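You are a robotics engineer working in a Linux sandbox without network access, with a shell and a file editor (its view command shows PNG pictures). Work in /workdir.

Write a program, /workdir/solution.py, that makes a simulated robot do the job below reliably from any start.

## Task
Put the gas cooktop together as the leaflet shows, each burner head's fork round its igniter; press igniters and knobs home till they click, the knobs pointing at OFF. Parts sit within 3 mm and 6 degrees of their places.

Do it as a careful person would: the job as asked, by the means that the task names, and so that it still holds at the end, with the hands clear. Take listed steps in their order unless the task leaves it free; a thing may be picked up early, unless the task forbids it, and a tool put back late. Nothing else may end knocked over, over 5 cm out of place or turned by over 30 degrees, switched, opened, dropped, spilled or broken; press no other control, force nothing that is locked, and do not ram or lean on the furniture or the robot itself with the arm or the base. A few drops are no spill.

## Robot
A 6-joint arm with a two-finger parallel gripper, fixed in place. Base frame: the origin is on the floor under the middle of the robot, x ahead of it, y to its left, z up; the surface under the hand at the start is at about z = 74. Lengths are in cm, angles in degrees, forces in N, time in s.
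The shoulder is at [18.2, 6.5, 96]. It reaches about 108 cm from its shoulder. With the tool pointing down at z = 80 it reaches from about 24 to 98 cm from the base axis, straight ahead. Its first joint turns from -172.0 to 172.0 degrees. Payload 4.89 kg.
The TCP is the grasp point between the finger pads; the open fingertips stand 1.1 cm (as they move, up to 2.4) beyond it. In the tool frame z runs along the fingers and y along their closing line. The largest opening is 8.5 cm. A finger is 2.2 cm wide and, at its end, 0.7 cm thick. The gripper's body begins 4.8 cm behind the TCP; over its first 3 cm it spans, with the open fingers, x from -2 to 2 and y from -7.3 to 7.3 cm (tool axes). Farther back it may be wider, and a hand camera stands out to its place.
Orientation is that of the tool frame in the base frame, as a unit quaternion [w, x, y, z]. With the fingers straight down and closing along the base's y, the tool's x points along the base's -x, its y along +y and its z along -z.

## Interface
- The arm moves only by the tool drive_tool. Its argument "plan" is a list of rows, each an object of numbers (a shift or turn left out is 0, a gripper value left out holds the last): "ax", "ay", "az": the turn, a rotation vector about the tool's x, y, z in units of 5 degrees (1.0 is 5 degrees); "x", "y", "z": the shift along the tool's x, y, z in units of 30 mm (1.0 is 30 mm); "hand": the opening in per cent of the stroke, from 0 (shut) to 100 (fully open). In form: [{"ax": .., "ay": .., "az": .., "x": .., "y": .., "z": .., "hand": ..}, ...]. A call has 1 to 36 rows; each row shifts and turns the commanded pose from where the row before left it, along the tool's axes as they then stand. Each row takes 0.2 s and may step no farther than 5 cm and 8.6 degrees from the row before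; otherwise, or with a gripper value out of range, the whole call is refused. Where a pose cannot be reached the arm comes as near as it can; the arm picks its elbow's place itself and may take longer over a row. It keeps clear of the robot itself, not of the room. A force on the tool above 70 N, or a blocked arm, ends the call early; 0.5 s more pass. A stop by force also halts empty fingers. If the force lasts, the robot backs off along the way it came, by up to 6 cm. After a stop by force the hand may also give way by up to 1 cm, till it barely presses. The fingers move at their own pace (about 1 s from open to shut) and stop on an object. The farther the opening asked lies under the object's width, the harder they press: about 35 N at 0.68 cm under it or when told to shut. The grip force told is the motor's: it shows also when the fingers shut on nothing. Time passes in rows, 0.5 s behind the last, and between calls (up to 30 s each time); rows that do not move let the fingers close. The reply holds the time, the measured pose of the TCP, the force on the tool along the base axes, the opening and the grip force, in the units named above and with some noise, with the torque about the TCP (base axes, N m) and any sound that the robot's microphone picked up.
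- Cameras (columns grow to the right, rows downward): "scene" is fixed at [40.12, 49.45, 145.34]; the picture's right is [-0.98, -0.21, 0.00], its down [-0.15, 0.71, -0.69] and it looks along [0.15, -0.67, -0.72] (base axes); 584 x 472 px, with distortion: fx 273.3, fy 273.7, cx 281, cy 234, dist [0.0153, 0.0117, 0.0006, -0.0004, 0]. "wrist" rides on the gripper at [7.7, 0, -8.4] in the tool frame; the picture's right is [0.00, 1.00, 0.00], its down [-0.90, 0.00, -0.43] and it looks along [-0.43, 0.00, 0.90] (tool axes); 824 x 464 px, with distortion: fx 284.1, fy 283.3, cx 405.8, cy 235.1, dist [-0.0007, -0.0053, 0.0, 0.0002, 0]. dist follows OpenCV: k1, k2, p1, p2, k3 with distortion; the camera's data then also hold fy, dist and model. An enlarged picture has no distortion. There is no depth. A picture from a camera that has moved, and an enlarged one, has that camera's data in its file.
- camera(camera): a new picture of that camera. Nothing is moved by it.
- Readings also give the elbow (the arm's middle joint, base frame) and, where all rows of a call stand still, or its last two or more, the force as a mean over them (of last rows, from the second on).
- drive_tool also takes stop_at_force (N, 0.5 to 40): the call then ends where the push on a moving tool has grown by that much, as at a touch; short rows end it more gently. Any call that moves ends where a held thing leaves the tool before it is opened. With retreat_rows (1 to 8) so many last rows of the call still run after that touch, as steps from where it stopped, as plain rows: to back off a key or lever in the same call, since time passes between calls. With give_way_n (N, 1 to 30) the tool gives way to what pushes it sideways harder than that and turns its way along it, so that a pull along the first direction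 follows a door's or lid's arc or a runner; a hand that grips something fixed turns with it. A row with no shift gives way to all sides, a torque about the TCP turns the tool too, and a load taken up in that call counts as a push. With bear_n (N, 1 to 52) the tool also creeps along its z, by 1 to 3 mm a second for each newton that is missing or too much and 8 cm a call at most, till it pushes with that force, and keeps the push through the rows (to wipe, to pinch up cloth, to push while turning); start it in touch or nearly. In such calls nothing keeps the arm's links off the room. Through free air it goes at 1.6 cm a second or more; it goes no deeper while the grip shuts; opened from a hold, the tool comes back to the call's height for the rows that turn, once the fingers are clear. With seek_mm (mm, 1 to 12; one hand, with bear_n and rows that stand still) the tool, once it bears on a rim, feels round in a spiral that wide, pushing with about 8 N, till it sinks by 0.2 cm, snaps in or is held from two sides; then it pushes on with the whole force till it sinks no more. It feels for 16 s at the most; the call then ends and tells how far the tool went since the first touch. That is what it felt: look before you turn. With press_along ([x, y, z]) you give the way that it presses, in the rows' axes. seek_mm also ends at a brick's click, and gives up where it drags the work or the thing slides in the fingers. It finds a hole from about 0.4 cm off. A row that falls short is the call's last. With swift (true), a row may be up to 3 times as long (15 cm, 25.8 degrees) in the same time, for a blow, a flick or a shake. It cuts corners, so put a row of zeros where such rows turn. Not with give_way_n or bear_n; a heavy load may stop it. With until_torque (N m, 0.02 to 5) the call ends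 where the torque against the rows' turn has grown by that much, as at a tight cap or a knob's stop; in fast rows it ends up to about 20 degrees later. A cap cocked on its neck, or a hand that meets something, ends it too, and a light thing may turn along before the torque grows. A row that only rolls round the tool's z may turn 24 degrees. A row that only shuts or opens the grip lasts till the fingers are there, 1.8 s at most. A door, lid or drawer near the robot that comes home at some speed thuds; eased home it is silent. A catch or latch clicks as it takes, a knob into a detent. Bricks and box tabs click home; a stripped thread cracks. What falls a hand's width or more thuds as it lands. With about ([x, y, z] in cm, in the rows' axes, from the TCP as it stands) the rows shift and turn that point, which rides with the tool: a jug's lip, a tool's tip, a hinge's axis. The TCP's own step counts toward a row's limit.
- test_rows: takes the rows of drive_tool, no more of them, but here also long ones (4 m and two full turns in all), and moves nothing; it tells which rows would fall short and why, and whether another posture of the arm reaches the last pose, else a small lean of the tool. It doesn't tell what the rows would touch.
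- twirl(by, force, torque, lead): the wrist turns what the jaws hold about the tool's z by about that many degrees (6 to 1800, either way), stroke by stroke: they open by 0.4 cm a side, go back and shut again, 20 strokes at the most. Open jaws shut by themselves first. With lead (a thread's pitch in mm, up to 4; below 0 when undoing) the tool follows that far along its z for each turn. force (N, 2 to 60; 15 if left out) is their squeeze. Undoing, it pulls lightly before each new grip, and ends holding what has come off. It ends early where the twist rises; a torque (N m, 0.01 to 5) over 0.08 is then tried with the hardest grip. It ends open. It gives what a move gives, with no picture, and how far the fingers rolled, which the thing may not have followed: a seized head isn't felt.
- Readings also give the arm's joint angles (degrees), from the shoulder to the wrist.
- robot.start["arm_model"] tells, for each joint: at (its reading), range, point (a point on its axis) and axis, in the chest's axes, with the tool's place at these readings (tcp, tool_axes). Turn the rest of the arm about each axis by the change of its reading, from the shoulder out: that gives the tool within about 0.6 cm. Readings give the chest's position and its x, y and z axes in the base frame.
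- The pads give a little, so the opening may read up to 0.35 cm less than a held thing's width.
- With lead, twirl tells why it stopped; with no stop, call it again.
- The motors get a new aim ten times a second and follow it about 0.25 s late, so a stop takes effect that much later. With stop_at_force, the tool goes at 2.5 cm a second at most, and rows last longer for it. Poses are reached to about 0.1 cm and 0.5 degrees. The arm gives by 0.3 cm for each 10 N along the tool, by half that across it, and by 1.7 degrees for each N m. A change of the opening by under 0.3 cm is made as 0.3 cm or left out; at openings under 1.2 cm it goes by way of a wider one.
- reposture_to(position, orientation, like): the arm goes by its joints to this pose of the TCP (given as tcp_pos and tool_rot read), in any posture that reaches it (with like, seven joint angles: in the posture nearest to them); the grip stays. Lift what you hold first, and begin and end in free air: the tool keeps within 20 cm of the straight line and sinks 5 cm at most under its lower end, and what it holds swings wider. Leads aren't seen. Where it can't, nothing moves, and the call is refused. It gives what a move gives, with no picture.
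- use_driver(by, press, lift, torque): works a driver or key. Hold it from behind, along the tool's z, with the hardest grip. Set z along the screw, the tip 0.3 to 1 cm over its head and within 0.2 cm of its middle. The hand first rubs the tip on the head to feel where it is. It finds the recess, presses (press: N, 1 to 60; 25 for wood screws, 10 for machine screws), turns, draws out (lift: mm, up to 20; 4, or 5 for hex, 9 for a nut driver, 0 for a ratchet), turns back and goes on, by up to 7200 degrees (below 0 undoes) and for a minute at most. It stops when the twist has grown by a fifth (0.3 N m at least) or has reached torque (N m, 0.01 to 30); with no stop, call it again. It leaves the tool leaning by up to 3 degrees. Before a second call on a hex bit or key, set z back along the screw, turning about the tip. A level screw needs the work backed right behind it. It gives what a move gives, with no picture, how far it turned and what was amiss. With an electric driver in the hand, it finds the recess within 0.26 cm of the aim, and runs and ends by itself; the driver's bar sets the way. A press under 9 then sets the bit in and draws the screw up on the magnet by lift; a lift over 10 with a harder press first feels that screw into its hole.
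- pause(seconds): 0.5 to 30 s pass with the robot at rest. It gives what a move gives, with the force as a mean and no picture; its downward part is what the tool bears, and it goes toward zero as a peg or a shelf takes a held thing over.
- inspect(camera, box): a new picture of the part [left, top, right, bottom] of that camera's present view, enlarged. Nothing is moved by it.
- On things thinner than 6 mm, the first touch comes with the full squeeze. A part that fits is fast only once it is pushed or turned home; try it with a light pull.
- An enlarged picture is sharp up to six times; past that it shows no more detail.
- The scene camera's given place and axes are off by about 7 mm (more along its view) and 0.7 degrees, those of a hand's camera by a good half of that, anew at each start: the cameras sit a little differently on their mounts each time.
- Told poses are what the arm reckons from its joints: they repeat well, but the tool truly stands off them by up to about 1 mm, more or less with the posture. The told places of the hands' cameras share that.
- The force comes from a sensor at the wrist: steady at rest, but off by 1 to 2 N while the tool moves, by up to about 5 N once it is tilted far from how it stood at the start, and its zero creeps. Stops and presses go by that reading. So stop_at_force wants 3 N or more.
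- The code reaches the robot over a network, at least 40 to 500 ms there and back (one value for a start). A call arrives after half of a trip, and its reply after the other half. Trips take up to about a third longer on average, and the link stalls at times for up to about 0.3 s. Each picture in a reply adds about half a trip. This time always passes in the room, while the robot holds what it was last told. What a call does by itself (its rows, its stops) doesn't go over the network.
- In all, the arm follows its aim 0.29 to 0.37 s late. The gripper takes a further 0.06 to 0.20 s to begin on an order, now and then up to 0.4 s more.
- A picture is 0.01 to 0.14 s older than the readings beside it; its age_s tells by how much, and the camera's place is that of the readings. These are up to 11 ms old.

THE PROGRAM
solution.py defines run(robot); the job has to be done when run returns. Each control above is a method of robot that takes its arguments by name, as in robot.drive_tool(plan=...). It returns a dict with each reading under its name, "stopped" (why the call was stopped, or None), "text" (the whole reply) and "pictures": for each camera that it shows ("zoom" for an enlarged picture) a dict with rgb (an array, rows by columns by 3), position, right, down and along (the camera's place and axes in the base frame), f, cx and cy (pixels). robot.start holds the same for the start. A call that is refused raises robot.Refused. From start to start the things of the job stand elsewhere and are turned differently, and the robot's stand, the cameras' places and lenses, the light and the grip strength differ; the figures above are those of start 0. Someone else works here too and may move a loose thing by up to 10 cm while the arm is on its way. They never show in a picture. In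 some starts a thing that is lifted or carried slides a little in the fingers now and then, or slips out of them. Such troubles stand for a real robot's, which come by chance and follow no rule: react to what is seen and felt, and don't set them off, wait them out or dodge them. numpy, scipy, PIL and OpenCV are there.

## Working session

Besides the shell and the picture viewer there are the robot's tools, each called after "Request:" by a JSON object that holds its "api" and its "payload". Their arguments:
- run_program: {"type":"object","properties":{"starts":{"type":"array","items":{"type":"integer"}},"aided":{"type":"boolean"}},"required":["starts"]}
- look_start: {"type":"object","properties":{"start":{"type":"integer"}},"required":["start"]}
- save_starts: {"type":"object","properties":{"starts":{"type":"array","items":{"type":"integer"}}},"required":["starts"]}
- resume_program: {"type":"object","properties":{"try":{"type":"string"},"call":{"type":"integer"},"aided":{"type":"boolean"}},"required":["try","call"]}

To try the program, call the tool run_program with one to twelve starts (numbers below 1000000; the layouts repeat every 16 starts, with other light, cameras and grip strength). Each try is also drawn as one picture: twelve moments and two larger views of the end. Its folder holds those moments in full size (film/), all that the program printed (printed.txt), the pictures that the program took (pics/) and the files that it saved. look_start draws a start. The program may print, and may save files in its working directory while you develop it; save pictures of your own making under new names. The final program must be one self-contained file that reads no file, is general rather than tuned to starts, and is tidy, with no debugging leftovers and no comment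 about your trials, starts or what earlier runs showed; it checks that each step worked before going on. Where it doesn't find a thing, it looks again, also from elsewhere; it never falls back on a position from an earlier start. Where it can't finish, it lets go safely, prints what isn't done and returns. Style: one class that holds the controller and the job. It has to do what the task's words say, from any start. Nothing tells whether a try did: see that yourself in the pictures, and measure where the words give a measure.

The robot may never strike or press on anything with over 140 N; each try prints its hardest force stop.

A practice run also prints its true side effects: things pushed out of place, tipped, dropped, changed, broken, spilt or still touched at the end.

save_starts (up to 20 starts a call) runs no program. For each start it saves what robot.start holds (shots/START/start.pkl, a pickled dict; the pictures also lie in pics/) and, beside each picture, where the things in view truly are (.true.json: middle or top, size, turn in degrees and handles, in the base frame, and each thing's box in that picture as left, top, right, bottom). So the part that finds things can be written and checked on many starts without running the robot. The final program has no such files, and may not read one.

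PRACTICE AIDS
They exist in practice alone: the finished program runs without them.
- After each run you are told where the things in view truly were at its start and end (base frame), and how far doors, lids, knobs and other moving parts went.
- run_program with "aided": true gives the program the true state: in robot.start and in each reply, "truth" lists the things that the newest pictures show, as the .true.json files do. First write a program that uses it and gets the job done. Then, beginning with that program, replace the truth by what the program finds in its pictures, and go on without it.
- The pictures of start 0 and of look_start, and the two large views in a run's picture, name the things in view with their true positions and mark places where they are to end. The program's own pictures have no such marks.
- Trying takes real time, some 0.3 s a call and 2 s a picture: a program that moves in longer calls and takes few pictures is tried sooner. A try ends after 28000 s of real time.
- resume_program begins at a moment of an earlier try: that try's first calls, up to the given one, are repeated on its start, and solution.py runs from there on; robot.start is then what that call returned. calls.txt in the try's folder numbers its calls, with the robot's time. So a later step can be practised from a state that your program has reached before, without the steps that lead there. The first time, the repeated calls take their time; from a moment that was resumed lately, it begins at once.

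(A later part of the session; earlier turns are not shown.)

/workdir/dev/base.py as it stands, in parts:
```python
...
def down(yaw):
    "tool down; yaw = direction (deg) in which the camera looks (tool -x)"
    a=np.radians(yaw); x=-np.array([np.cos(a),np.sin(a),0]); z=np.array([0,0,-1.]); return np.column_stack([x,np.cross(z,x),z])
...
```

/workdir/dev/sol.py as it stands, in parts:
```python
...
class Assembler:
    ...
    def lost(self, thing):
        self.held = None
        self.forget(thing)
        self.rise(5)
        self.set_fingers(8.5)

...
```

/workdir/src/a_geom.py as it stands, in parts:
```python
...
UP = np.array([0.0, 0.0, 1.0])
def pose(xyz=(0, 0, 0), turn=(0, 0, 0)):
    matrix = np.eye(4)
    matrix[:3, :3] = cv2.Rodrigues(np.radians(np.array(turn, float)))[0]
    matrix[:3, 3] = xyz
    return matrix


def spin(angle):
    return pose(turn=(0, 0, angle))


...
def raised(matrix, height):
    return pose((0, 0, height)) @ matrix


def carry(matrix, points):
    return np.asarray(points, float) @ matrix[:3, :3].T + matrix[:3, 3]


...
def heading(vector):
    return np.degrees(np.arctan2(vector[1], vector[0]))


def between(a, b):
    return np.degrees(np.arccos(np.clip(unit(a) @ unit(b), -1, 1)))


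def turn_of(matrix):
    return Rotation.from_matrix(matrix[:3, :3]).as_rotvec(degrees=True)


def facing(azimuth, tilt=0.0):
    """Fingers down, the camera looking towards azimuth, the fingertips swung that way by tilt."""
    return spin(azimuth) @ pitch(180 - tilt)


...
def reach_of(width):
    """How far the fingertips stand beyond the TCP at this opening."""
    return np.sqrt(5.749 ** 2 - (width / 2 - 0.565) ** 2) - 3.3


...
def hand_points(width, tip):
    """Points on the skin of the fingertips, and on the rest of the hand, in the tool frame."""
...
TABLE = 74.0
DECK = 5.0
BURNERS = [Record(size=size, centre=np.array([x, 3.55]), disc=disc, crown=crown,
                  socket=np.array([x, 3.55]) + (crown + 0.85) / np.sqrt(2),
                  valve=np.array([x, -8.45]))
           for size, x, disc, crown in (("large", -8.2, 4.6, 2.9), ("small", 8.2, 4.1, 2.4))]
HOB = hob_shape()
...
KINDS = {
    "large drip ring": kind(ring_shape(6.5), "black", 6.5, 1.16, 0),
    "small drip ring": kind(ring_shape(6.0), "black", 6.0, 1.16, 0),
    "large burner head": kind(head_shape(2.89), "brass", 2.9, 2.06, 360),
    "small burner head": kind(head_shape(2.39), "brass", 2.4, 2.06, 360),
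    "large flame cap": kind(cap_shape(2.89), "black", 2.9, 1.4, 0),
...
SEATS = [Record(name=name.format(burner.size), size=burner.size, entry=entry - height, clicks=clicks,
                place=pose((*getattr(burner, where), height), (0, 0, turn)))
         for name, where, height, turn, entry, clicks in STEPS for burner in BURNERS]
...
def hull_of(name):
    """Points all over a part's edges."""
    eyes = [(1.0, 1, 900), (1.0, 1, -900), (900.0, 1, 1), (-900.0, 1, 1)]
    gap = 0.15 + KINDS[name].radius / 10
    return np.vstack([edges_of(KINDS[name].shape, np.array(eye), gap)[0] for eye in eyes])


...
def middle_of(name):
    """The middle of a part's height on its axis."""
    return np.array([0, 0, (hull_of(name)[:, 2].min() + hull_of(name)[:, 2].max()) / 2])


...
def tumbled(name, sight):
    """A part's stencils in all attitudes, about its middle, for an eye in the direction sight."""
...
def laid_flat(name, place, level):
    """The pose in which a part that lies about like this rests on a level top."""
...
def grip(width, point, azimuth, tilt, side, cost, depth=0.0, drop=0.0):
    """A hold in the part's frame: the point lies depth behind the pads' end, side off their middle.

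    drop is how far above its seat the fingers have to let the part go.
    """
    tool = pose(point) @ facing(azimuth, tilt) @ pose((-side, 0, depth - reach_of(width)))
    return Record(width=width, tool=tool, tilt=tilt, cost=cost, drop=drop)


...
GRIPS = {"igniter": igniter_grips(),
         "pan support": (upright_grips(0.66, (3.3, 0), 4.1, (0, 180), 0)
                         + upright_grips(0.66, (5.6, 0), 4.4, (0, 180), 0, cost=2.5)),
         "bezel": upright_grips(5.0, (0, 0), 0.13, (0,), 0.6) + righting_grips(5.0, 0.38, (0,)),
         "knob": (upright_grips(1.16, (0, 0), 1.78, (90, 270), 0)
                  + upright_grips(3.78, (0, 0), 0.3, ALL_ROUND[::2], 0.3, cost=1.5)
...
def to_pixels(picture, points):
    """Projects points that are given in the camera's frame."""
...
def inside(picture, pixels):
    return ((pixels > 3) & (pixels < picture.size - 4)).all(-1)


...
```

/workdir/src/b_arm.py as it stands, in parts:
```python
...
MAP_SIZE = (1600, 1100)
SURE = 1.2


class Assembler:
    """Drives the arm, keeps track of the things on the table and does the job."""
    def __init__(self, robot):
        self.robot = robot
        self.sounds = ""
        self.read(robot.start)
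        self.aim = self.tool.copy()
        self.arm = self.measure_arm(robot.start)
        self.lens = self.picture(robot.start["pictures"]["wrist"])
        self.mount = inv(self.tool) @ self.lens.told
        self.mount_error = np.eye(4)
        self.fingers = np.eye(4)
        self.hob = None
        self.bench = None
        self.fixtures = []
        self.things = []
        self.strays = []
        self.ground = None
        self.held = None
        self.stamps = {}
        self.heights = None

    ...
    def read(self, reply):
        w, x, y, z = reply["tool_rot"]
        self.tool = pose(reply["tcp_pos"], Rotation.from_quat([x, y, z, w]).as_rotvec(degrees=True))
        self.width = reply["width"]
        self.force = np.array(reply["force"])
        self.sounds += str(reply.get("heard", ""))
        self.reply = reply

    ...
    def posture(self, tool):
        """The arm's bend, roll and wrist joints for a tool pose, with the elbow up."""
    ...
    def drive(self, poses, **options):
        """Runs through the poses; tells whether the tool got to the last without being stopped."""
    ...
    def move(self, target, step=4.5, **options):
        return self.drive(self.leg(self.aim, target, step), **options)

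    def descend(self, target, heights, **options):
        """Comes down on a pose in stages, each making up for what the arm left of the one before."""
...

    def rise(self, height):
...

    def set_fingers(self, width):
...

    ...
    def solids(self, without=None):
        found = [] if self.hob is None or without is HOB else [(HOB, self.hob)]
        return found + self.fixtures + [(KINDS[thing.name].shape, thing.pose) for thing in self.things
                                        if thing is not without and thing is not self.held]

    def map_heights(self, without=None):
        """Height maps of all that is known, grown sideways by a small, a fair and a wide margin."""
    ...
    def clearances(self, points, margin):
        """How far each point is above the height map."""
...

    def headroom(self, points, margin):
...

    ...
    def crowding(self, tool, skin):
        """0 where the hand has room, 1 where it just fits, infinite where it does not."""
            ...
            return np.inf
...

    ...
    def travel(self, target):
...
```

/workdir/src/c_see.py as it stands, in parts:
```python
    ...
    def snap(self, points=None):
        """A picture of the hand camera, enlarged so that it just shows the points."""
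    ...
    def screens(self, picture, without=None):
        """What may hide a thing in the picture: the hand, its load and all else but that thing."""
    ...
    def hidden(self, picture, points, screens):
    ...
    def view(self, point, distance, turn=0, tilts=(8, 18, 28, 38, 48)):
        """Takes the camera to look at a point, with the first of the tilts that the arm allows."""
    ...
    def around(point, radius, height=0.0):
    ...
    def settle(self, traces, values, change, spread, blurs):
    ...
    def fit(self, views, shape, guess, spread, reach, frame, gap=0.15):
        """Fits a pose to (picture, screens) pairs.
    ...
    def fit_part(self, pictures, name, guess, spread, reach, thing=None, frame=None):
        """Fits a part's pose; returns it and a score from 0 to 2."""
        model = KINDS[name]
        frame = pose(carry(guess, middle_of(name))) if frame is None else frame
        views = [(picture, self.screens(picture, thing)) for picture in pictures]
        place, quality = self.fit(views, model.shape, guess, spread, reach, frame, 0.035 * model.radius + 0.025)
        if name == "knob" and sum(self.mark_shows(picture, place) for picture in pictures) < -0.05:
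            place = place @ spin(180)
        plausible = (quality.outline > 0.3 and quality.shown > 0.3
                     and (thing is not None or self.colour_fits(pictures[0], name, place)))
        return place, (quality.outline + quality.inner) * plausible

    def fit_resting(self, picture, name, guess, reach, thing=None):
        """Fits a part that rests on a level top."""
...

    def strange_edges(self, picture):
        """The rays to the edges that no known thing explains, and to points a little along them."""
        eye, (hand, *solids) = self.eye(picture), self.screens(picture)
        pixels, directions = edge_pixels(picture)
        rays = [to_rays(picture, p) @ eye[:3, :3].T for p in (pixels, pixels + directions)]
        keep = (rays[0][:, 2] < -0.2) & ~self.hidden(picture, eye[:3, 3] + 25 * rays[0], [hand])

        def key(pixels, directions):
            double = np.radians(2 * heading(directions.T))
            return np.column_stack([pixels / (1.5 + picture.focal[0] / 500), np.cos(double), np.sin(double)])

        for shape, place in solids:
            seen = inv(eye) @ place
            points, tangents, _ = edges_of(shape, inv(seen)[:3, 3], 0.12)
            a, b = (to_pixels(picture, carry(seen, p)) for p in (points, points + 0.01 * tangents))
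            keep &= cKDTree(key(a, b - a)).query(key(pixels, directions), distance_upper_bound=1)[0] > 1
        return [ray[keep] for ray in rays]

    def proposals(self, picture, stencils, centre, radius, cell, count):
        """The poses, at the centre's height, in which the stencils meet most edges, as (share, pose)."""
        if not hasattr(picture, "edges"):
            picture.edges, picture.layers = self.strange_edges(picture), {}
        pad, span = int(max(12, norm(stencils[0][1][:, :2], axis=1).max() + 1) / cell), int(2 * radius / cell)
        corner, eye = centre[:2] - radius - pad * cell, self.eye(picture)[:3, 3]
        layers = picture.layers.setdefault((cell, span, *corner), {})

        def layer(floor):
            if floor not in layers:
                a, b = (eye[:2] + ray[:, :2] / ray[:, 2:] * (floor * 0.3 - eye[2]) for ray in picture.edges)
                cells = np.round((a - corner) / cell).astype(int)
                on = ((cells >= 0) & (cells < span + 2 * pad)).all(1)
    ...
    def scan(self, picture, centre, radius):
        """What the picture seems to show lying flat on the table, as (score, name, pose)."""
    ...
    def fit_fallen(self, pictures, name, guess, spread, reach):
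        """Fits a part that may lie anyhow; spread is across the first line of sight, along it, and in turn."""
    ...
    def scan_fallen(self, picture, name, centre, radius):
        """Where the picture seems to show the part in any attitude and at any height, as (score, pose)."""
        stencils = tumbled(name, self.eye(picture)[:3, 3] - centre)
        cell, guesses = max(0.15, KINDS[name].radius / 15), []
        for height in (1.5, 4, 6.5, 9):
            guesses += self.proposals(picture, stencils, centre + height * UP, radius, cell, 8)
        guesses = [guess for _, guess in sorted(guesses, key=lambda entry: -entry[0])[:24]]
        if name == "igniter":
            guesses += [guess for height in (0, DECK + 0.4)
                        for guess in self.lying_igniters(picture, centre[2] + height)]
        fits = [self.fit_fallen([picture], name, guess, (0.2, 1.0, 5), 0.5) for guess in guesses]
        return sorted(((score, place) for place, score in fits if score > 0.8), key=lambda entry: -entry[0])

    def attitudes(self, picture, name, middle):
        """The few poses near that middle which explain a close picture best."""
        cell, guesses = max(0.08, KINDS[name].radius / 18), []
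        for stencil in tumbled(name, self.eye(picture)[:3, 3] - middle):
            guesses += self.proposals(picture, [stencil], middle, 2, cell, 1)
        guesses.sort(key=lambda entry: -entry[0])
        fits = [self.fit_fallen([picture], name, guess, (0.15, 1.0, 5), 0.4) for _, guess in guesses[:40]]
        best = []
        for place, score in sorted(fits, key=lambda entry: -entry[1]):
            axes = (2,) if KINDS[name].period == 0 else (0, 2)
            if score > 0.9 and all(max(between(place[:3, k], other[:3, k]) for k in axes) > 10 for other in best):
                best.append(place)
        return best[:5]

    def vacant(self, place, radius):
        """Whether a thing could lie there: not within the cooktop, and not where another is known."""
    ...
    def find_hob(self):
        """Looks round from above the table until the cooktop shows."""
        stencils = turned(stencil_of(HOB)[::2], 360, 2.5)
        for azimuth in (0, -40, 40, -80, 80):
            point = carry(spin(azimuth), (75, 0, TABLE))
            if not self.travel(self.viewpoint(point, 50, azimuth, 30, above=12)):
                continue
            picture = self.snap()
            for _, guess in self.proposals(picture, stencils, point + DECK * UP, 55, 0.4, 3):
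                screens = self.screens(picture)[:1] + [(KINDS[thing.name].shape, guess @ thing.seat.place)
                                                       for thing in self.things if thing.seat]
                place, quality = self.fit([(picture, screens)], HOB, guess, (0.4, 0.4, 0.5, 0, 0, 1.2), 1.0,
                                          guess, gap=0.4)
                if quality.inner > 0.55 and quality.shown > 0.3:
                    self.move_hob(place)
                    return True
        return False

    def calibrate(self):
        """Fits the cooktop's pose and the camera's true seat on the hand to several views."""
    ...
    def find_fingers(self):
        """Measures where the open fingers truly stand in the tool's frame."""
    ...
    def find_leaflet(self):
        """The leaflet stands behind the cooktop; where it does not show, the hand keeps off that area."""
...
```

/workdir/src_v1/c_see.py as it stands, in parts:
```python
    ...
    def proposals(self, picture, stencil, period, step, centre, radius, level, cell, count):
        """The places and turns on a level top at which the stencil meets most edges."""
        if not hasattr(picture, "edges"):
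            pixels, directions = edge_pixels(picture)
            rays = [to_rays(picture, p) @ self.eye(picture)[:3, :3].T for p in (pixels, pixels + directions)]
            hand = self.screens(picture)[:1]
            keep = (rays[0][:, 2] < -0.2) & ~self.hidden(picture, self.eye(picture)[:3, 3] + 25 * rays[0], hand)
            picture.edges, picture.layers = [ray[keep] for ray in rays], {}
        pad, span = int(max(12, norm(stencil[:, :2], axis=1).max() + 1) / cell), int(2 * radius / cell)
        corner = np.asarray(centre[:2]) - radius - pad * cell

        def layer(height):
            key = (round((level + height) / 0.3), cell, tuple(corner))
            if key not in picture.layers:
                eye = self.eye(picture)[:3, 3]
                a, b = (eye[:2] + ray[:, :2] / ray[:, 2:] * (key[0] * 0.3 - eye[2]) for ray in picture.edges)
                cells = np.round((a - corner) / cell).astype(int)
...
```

```bash
cd /workdir && python3 - <<'P'
s=open('src/c_see.py').read()
def rep(a,b):
    global s
    assert s.count(a)==1,(a,s.count(a))
    s=s.replace(a,b)
rep('''    def strange_edges(self, picture):
        """The rays to the edges that no known thing explains, and to points a little along them."""
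        eye, (hand, *solids) = self.eye(picture), self.screens(picture)
''','''    def index_edges(self, picture, solids):
        """Notes the rays to the edges that the solids do not explain, and to points a little along them."""
        eye, hand = self.eye(picture), self.screens(picture)[0]
''')
rep('''        return [ray[keep] for ray in rays]
''','''        picture.edges, picture.layers = [ray[keep] for ray in rays], {}
''')
rep('''        if not hasattr(picture, "edges"):
            picture.edges, picture.layers = self.strange_edges(picture), {}
''','')
rep('''        found = []
        for name, model in KINDS.items():''','''        self.index_edges(picture, self.solids())
        found = []
        for name, model in KINDS.items():''')
rep('''        stencils = tumbled(name, self.eye(picture)[:3, 3] - centre)
''','''        self.index_edges(picture, self.solids())
        stencils = tumbled(name, self.eye(picture)[:3, 3] - centre)
''')
rep('''        cell, guesses = max(0.08,''','''        self.index_edges(picture, self.solids())
        cell, guesses = max(0.08,''')
rep('''            picture = self.snap()
            for _, guess in''','''            picture = self.snap()
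            self.index_edges(picture, [])
            for _, guess in''')
rep('''            picture = self.snap()
            fits =''','''            picture = self.snap()
            self.index_edges(picture, self.solids())
            fits =''')
rep('''quality.shown > 0.3
                     and (thing''','''quality.shown > (0.45 if thing is None else 0.2)
                     and (thing''')
open('src/c_see.py','w').write(s)
s=open('src/b_arm.py').read()
rep('''        self.ground = None
''','''        self.ground = None
        self.clicked = []
        self.failed = []
''')
open('src/b_arm.py','w').write(s)
P
cat > src/d_job.py <<'P'

    # ------------------------------------------------------------ keeping track of the parts

    def missing(self):
        names = [thing.name for thing in self.things]
        return [name for name, model in KINDS.items() if names.count(name) < model.count]

    def open_seats(self):
        return [seat for seat in SEATS if not any(thing.seat is seat for thing in self.things)]

    def on_seat(self, place, seat):
        miss, period = inv(self.hob @ seat.place) @ place, KINDS[seat.name].period
        twist = abs((heading(miss[:3, 0]) + period / 2) % period - period / 2) if period else 0
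        return norm(miss[:3, 3]) < 0.27 and max(between(miss[:3, 2], UP), twist) < 4.5

    def lose(self, thing):
        """Takes a part off the list, to be looked for near where it last was."""
        self.things = [other for other in self.things if other is not thing]
        self.strays.append((thing.name, thing.pose[:3, 3]))

    def close_up(self, name, place, margin=0.8):
        points = carry(place, hull_of(name))
        return self.snap(np.vstack([points + margin * step for step in (*np.eye(3), *-np.eye(3))]))

    def confirm(self, thing):
        """Measures a part anew from where the hand is; tells whether it is still in its place."""
        picture = self.close_up(thing.name, thing.pose)
        if thing.flat:
            place, score = self.fit_resting(picture, thing.name, thing.pose, 0.5, thing)
        else:
            place, score = self.fit_part([picture], thing.name, thing.pose, NEAR, 0.4, thing)
        if thing.seat:
            return score > SURE and self.on_seat(place, thing.seat)
        if score > SURE:
            thing.pose = place
        return score > SURE

    def verify(self, thing):
        """Confirms a part from here, or else from other sides; failing that, it counts as lost."""
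        if self.confirm(thing) or any(self.view(thing.pose[:3, 3], 32, turn, SLANTS) and self.confirm(thing)
                                      for turn in (45, -45)):
            return True
        self.lose(thing)
        return False

    def note(self, found):
        """Has a closer look at each find and lists those that bear it."""
        found = sorted(found, key=lambda entry: -entry[0])
        while found:
            _, name, place = found[0]
            near = [norm(entry[2][:3, 3] - place[:3, 3]) < 1.2 for entry in found]
            rivals = {entry[1]: entry[2] for entry, close in zip(found[::-1], near[::-1]) if close}
            found = [entry for entry, close in zip(found, near) if not close]
            if not self.vacant(place, KINDS[name].radius) or not set(rivals) & set(self.missing()):
                continue
            picture = self.close_up(name, place, 1.3)
            fits = {name: self.fit_resting(picture, name, place, 0.4) for name, place in rivals.items()}
            name = max(fits, key=lambda name: fits[name][1])
            if fits[name][1] > SURE and name in self.missing():
                self.things.append(Record(name=name, pose=fits[name][0], flat=True, seat=None))

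    def supported(self, name, place):
        """Whether a part could rest there: on something, and not within it."""
        gaps = self.clearances(carry(place, hull_of(name)), 0)
        return gaps.min() < 0.5 and np.mean(gaps < -0.3) < 0.4

    def examine(self, name, place):
        """Makes out from two sides how a fallen part lies, and lists it if that holds up."""
        middle = carry(place, middle_of(name))
        pictures = [self.close_up(name, place, 1.5)]
        guesses = self.attitudes(pictures[0], name, middle)
        side = np.cross(middle - self.arm.base, middle - self.eye(pictures[0])[:3, 3])[2]
        if not guesses or not self.view(middle, 32, np.copysign(60, -side), SLANTS):
            return False
        pictures.append(self.close_up(name, guesses[0], 2.5))
        fits = [self.fit_fallen(pictures, name, guess, (0.02, 1.2, 0.3), 1.6)[0] for guess in guesses]
        fits = [self.fit_fallen(pictures, name, guess, (0.1, 0.2, 3), 0.3) for guess in fits]
        place, score = max(fits, key=lambda fit: fit[1] * self.supported(name, fit[0]))
        if score < SURE or not self.supported(name, place):
            return False
        thing = Record(name=name, pose=place, flat=False, seat=None)
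        for seat in self.open_seats():
            if seat.name == name and self.on_seat(place, seat) and (not seat.clicks or id(seat) in self.clicked):
                thing.seat = seat
        for level in (self.hob[2, 3] - DECK, self.hob[2, 3]):
            flat = laid_flat(name, place, level)
            if not thing.seat and abs(flat[2, 3] - place[2, 3]) < 0.3 and between(flat[:3, 2], place[:3, 2]) < 5:
                thing.pose, thing.flat = flat, True
        self.things.append(thing)
        return True

    def patches(self):
        spots = ((0, -19), (-36, -12), (-36, 14), (36, -12), (36, 14), (0, 18), (22, 2), (-22, 2),
                 (-52, 0), (-20, -22), (20, -22), (52, 0), (52, 24), (22, 26), (-22, 26), (-52, 24))
        return [carry(self.bench, (x, y, -DECK)) for x, y in spots]

    def survey(self):
        """Looks at one patch of the table after another until all parts are listed."""
        for point in self.patches():
            if self.missing() and self.view(point, 42):
                self.note(self.scan(self.snap(self.around(point, 19)), point, 30))

    def disturbed(self, picture, point):
        """The listed things near the point that should show in the picture and do not."""
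        doubtful = []
        for thing in self.things:
            hull = carry(thing.pose, hull_of(thing.name))
            shows = (inside(picture, to_pixels(picture, carry(inv(self.eye(picture)), hull)))
                     & ~self.hidden(picture, hull, self.screens(picture, thing)))
            if (norm(thing.pose[:2, 3] - point[:2]) < 18 and shows.mean() > 0.7
                    and self.fit_part([picture], thing.name, thing.pose, NEAR, 0.3, thing)[1] < SURE
                    and not self.confirm(thing)):
                doubtful.append(thing)
        return doubtful

    def search(self, name, last):
        """Looks for a missing part, however it may lie: round its last place first, then all over."""
        last = np.array([*last[:2], self.hob[2, 3] - DECK])
        others = sorted([self.hob[:3, 3] - DECK * UP] + self.patches(), key=lambda point: norm(point - last))
        for point, turn in [(last, 0), (last, 50), (last, -50)] + [(point, 0) for point in others]:
            if name not in self.missing():
                return
            if not self.view(point, 40, turn):
                continue
            picture = self.snap(self.around(point, 19))
            self.note(self.scan(picture, point, 30))
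            doubtful = self.disturbed(picture, point) if turn == 0 else []
            if name in self.missing():
                tried = []
                for _, place in self.scan_fallen(picture, name, point, 24):
                    middle = carry(place, middle_of(name))
                    if len(tried) < 3 and all(norm(middle[:2] - other[:2]) > 2 for other in tried):
                        if (not tried or self.travel(picture.tool)) and self.examine(name, place):
                            break
                        tried.append(middle)
            for thing in doubtful:
                self.verify(thing)

    # ------------------------------------------------------------ choosing a hold

    def holds(self, name, place, grips, seated=False):
        """The ways to have the hand on a part at that place, one for each grip that serves; best first."""
        turns, found = np.arange(0, 360, KINDS[name].period or 15), []
        for hold in grips:
            choices = []
            for turn in turns:
                tool = raised(place, hold.drop * seated) @ spin(turn) @ hold.tool @ inv(self.fingers)
                slope = abs(tool[2, 1])
                if tool[2, 2] > -0.5 or slope > 0.45:
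                    continue
                arm = self.posture(tool)
                if not (arm.fits and self.posture(raised(tool, 9)).fits):
                    continue
                strain = (abs(arm.roll) / 200) ** 2 + max(0, 30 - arm.bend) / 15 + 3 * slope
                for play in ((0.9, 0.5) if seated else (1.8, 1.0, 0.6)):
                    opening = min(8.4, max(1.7, hold.width + play))
                    cost = self.crowding(tool, hand_points(opening, reach_of(hold.width))) + strain + 0.3 / play
                    if cost < np.inf and slope < play / 4:
                        choices.append(Record(cost=cost, turn=turn, opening=opening, grip=hold))
            found += sorted(choices, key=lambda choice: choice.cost)[:1]
        return sorted(found, key=lambda choice: choice.cost + choice.grip.cost)

    def pair(self, sources, targets):
        """The cheapest grip that serves at both ends; one that has failed costs more."""
        pairs = [Record(cost=a.cost + b.cost + a.grip.cost + 1.5 * self.failed.count(id(a.grip)), source=a, target=b)
                 for a, b in product(sources, targets) if a.grip is b.grip]
        return min(pairs, key=lambda pair: pair.cost, default=Record(cost=np.inf))

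    def free_spots(self, thing, margin):
        """Places on the table, among the parts, where this one could be put down; nearest first."""
        hull = cv2.convexHull(carry(inv(self.bench), self.ground)[:, :2].astype(np.float32))
        room, spots = KINDS[thing.name].radius + margin, []
        grid = [carry(self.bench, (x, y, -DECK)) for x, y in product(range(-48, 49, 2), range(-24, 13, 2))
                if cv2.pointPolygonTest(hull, (x, y), True) > -1]
        for spot in sorted(grid, key=lambda spot: norm(spot - thing.pose[:3, 3])):
            if (all(norm(spot - other) > 4 for other in spots)
                    and self.headroom(np.vstack([self.around(spot, room * k / 3) for k in (1, 2, 3)]), 2) > -0.1):
                spots.append(spot)
        return spots[:25]

    def stopovers(self, thing, sources, targets):
        """For one free spot after another, the plans to lay the part there and take it anew."""
        model = KINDS[thing.name]
        grips = list({id(choice.grip): choice.grip for choice in sources[:30] + targets[:30]}.values())
        for spot in self.free_spots(thing, 1.5):
            plans = []
            for turn in range(0, model.period or 1 + 359 * (model.rest[2, 2] < 0.5), 30):
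                goal = pose(spot, (0, 0, turn)) @ model.rest
                stops = self.holds(thing.name, goal, grips)
                plan = self.pair(sources, stops)
                plan.cost = 1.5 + 0.5 * plan.cost + self.pair(stops, targets).cost
                plan.goal, plan.seat, plan.topples = goal, None, False
                plans.append(plan)
            yield plans

    def rightings(self, thing, sources):
        """Likewise, to turn a fallen part as far upright as the hand can, and let it settle."""
        for spot in self.free_spots(thing, 2.5):
            plans = []
            for source, lean, azimuth in product(sources[:20], (15, 30, 45, 55, 63), range(0, 360, 30)):
                tilt = source.grip.tilt - np.copysign(lean, source.grip.tilt)
                if 25 < abs(tilt) < 59:
                    goal = facing(azimuth, tilt) @ inv(source.grip.tool)
                    hull = carry(goal, hull_of(thing.name))
                    goal = pose(spot - (*hull.mean(0)[:2], hull[:, 2].min())) @ goal
                    plan = self.pair([source], self.holds(thing.name, goal, [source.grip]))
                    plan.cost += lean / 15
                    plan.goal, plan.seat, plan.topples = goal, None, True
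                    plans.append(plan)
            yield plans

    @staticmethod
    def cheapest(best, batches, enough):
        for plans in batches:
            best = min([best] + plans, key=lambda plan: plan.cost)
            if best.cost < enough:
                break
            enough += 0.25
        return best

    def plan(self, thing, seat):
        """How to take the part and where to: its seat, or else a place for taking it anew."""
        self.map_heights(thing)
        goal, grips = self.hob @ seat.place, GRIPS[thing.name]
        sources = self.holds(thing.name, thing.pose, grips)
        targets = self.holds(thing.name, goal, [hold for hold in grips if not hold.righting], True)
        best = self.pair(sources, targets)
        best.goal, best.seat, best.topples = goal, seat, False
        if best.cost > 2.5 and sources and targets:
            best = self.cheapest(best, self.stopovers(thing, sources, targets), 3)
        if best.cost == np.inf:
            best = self.cheapest(best, self.rightings(thing, [s for s in sources if s.grip.righting]), 5)
        return best

    # ------------------------------------------------------------ taking and setting down

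    def take(self, thing, choice):
        """Picks a part up; tells whether it is in the hand."""
        thing.pose = thing.pose @ spin(choice.turn)
        hold = choice.grip.tool @ inv(self.fingers)
        if not self.travel(raised(thing.pose @ hold, 7)):
            self.failed.append(id(choice.grip))
            return False
        planned = thing.pose
        if not self.confirm(thing):
            self.verify(thing)
            self.failed.append(id(choice.grip))
            return False
        if norm(turn_of(inv(planned) @ thing.pose)) > 20:
            return False
        self.set_fingers(choice.opening)
        target = thing.pose @ hold
        if self.move(raised(target, 5), step=1.0) and self.descend(target, (1.5, 0), step=0.5, stop_at_force=5):
            self.set_fingers(0)
            if max(0.2, choice.grip.width - 0.55) < self.width < choice.grip.width + 0.3:
                thing.in_hand = inv(self.tool) @ thing.pose
                thing.in_hand[1, 3] = inv(hold)[1, 3]
                thing.grip, self.held = choice.grip, thing
                return True
            self.set_fingers(choice.opening)
        self.rise(7)
        self.set_fingers(8.5)
        self.failed.append(id(choice.grip))
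        self.lose(thing)
        return False

    def holding(self):
        """Whether the part is still in the hand; one that has slipped out counts as lost."""
        thing = self.held
        if thing is not None and ("left the tool" in str(self.reply["stopped"])
                                  or self.width < max(0.2, thing.grip.width - 0.55)):
            self.let_go(thing.grip.width + 0.8)
            self.lose(thing)
        return self.held is not None

    def gauge(self):
        """Measures how the part sits in the fingers, where it may have slid."""
        thing = self.held
        for margin, spread, reach in ((0.8, NEAR, 0.4), (2.0, (0.4, 0.05, 0.4, 2, 7, 3), 1.5)):
            picture = self.close_up(thing.name, self.tool @ thing.in_hand, margin)
            guess = picture.tool @ thing.in_hand
            pads = picture.tool @ pose((0, 0, reach_of(self.width) - 0.5))
            place, score = self.fit_part([picture], thing.name, guess, spread, reach, thing,
                                         None if spread is NEAR else pads)
            if spread is not NEAR:
                place, score = self.fit_part([picture], thing.name, place, NEAR, 0.3, thing)
            if score > SURE + 0.2 * (spread is NEAR):
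                thing.in_hand = inv(picture.tool) @ place
                return True
        return False

    def sight_hob(self, point):
        """The cooktop's pose as seen from here, fitted around a point on it."""
        picture = self.snap(self.around(point, 9))
        place, quality = self.fit([(picture, self.screens(picture, HOB))], HOB, self.hob,
                                  (0.1, 0.1, 0.02, 0, 0, 0.15), 0.35, pose(point))
        return place if quality.inner > 0.5 else None

    def let_go(self, opening):
        thing = self.held
        thing.pose, thing.flat, self.held = self.tool @ thing.in_hand, False, None
        self.set_fingers(opening)
        self.rise(7)
        self.set_fingers(8.5)

    def bear(self, force, seek=0):
        """Pushes straight down with that force, feeling round for the hole if seek is given."""
        options = {"seek_mm": seek} if seek else {}
        self.drive([self.aim] * (8 if force < 10 else 12), bear_n=force, press_along=(-self.aim[2, :3]).tolist(),
                   **options)

    def ease(self, force):
        """Takes that push off again."""
        self.move(raised(self.aim, 0.02 * force))

    def press_home(self):
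        """Pushes harder and harder until the part clicks."""
        for force in (14, 22, 32, 42):
            self.bear(force)
            if not self.holding():
                return False
            self.read(self.robot.pause(seconds=0.5))
            if "snap" in self.sounds or "click" in self.sounds:
                break
        self.ease(force)
        return "snap" in self.sounds or "click" in self.sounds

    def lower(self, goal, seat):
        """Lowers the held part until it stands; tells whether it is all the way down."""
        target = goal @ inv(self.held.in_hand)
        drop, entry = (self.held.grip.drop, seat.entry) if seat else (0, 0.3)
        slack = drop + (0.45 if seat and seat.clicks else 0.2 if seat else 0.5)
        self.sounds = ""
        if not self.descend(target, (entry + 0.7, entry + 0.3), step=0.4, stop_at_force=6):
            return False
        self.descend(target, [drop - 0.05 if drop else -0.25], step=0.12, stop_at_force=4)
        pushed = 0
        for force, seek in ((5, 0), (8, 3)):
            if seat and self.holding() and self.tool[2, 3] - target[2, 3] > slack:
                self.bear(force, seek)
                pushed = 0 if self.reply["stopped"] else force
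        if not self.holding() or self.tool[2, 3] - target[2, 3] > slack:
            return False
        if seat and seat.clicks:
            return self.press_home()
        if pushed:
            self.ease(pushed)
        return True

    def set_down(self, plan):
        """Takes the held part to the plan's goal and lets it go there; tells whether that worked."""
        thing, seat = self.held, plan.seat
        for _ in range(3):
            goal = (self.hob @ seat.place if seat else plan.goal) @ spin(plan.target.turn)
            hover = raised(goal, (seat.entry if seat else 0.3) + 1.0)
            arrived = self.travel(hover @ inv(thing.in_hand))
            if self.holding() and arrived:
                hob = self.sight_hob(goal[:3, 3]) if seat else self.hob
                if hob is None:
                    self.place_hob()
                else:
                    goal = hob @ inv(self.hob) @ goal
                    self.gauge()
                    if self.lower(goal, seat) and self.holding():
                        self.let_go(plan.target.opening)
                        thing.pose, thing.flat, thing.seat = goal, seat is None, seat
                        return True
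            if self.holding():
                self.rise(3)
            if not self.holding():
                break
        return False

    def put_back(self, origin):
        """Sets the held part down where it was taken, or else on whatever lies below."""
        opening = self.held.grip.width + 0.8
        thing = self.held
        self.set_down(Record(goal=origin, seat=None, target=Record(turn=0, opening=opening)))
        if self.holding():
            self.move(raised(self.aim, -self.aim[2, 3] + TABLE + 1), step=0.5, stop_at_force=4)
            self.let_go(opening)
        thing.flat = False

    # ------------------------------------------------------------ the job

    def advance(self, seat):
        """Brings a part one move nearer to the seat; tells whether there was a way to try."""
        if not any(thing.name == seat.name and not thing.seat for thing in self.things):
            self.search(seat.name, self.hob[:3, 3])
        loose = [thing for thing in self.things if thing.name == seat.name and not thing.seat]
        for thing in sorted(loose, key=lambda thing: norm((thing.pose - self.hob @ seat.place)[:3, 3])):
            plan = self.plan(thing, seat)
            if plan.cost == np.inf:
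                continue
            if not self.take(thing, plan.source):
                return True
            origin = thing.pose
            self.clicked = [key for key in self.clicked if key != id(seat)]
            if not self.set_down(plan):
                if self.held is not None:
                    self.failed.append(id(thing.grip))
                    self.put_back(origin)
            elif plan.topples:
                self.lose(thing)
            elif plan.seat:
                self.clicked.append(id(seat))
                self.verify(thing)
            return True
        for thing in loose:
            self.lose(thing)
        return False

    def place_hob(self):
        return self.find_hob() and self.calibrate()

    def prepare(self):
        """Finds the cooktop, the leaflet and the parts, and measures the hand and its camera."""
        self.set_fingers(8.5)
        if not self.find_hob():
            return False
        self.bench = min((self.hob @ spin(turn) for turn in (0, 90, 180, 270)),
                         key=lambda frame: between(frame[:3, 1], self.hob[:3, 3] - self.arm.base))
        self.find_leaflet()
        if not (self.calibrate() or self.place_hob()):
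            return False
        self.bench[2, 3] = self.hob[2, 3]
        self.find_fingers()
        self.survey()
        self.strays = [(name, self.patches()[0]) for name in self.missing() if name in GRIPS]
        self.ground = np.array([self.hob[:3, 3]] + [thing.pose[:3, 3] for thing in self.things])
        return True

    def review(self):
        """Looks the finished cooktop over; tells whether all parts still sit in their places."""
        for burner in BURNERS:
            self.view(carry(self.hob, (burner.centre[0], 0, 1)), 34, tilts=SLANTS)
            for thing in list(self.things):
                if thing.seat and thing.seat.size == burner.size:
                    self.verify(thing)
        return not self.open_seats()

    def assemble(self):
        moves, dead_ends = [], 0
        for _ in range(70):
            for _ in range(6):
                if self.strays:
                    self.search(*self.strays.pop(0))
            if not self.open_seats():
                if self.review():
                    return
                continue
            seat = self.open_seats()[0]
            moves.append(id(seat))
            if moves.count(id(seat)) == 1:
                self.failed, dead_ends = [], 0
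            dead_ends += not self.advance(seat)
            if dead_ends > 2 or moves.count(id(seat)) > 14:
                return

    def work(self):
        try:
            if self.prepare():
                self.assemble()
            else:
                print("The cooktop was not found.")
        except self.robot.Refused as refusal:
            print("The robot refused a move:", refusal)
            self.aim = self.tool.copy()
            if self.held is not None:
                self.put_back(self.held.pose)
        if self.bench is not None:
            self.view(self.hob[:3, 3], 42)
        for seat in self.open_seats():
            print(f"Not done: the {seat.name} for the {seat.size} burner.")


def run(robot):
    Assembler(robot).work()
P
python3 - <<'P'
s=open('/workdir/src/b_arm.py').read()
s=s.replace("SURE = 1.2\n","SURE = 1.2\nNEAR = (0.1, 0.1, 0.1, 1.5, 1.5, 1.5)\nSLANTS = (28, 18, 38, 48)\n")
open('/workdir/src/b_arm.py','w').write(s)
s=open('/workdir/src/a_geom.py').read()
s=s.replace("return Record(width=width, tool=tool, tilt=tilt, cost=cost, drop=drop)","return Record(width=width, tool=tool, tilt=tilt, cost=cost, drop=drop, righting=depth > 0.3)")
open('/workdir/src/a_geom.py','w').write(s)
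P
dev/build.sh && grep -n "take (" runs/014_start*/log.txt | cut -c1-90 | head -20; grep -o "left the tool.*" runs/01[34]*/log.txt | cut -c1-220
```

```text
runs/014_start0/log.txt:43:#47 take (True, 'w', 1.92)
runs/014_start0/log.txt:58:#67 take (True, 'w', 1.92)
runs/014_start0/log.txt:75:#85 take (True, 'w', 1.92)
runs/014_start0/log.txt:92:#104 take (True, 'w', 1.21)
runs/014_start0/log.txt:117:#128 take (True, 'w', 1.21)
runs/014_start0/log.txt:130:#144 take (True, 'w', 1.15)
runs/014_start0/log.txt:151:#166 take (True, 'w', 5.8)
runs/014_start0/log.txt:168:#184 take (True, 'w', 4.8)
runs/014_start0/log.txt:189:#205 take (True, 'w', 5.74)
runs/014_start0/log.txt:206:#222 take (True, 'w', 4.68)
runs/014_start0/log.txt:223:#238 take (True, 'w', 0.68)
runs/014_start0/log.txt:240:#255 take (True, 'w', 0.68)
runs/014_start0/log.txt:257:#272 take (True, 'w', 4.84)
runs/014_start0/log.txt:272:#294 take (True, 'w', 4.84)
runs/014_start0/log.txt:291:#316 take (True, 'w', 4.96)
runs/014_start0/log.txt:310:#336 take (True, 'w', 1.21)
runs/014_start0/log.txt:336:#361 take (True, 'w', 1.21)
runs/014_start1/log.txt:43:#48 take (True, 'w', 1.91)
runs/014_start1/log.txt:60:#65 take (True, 'w', 1.91)
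runs/014_start1/log.txt:77:#85 take (True, 'w', 1.2)
runs/013_start0/log.txt:left the tool; the commanded pose is now the measured one F [0.3, 0.8, -0.2] T [-0.12, 0.05, 0.02] w 2.36 z 87.7 {"joints allow a turn about the tool's z of": [230.0, -120.0], 'heard': 'thud', 'st
runs/014_start0/log.txt:left the tool; the commanded pose is now the measured one F [0.2, -0.4, 0.0] T [0.05, 0.02, -0.01] w 0.0 z 80.61 {}
runs/014_start0/log.txt:left the tool; the commanded pose is now the measured one F [-0.3, 0.5, -0.9] T [-0.06, -0.03, 0.0] w 1.71 z 82.66 {}
runs/014_start0/log.txt:left the tool; the commanded pose is now the measured one F [0.1, 1.2, -0.2] T [-0.16, 0.02, -0.02] w 0.0 z 85.18 {}
```

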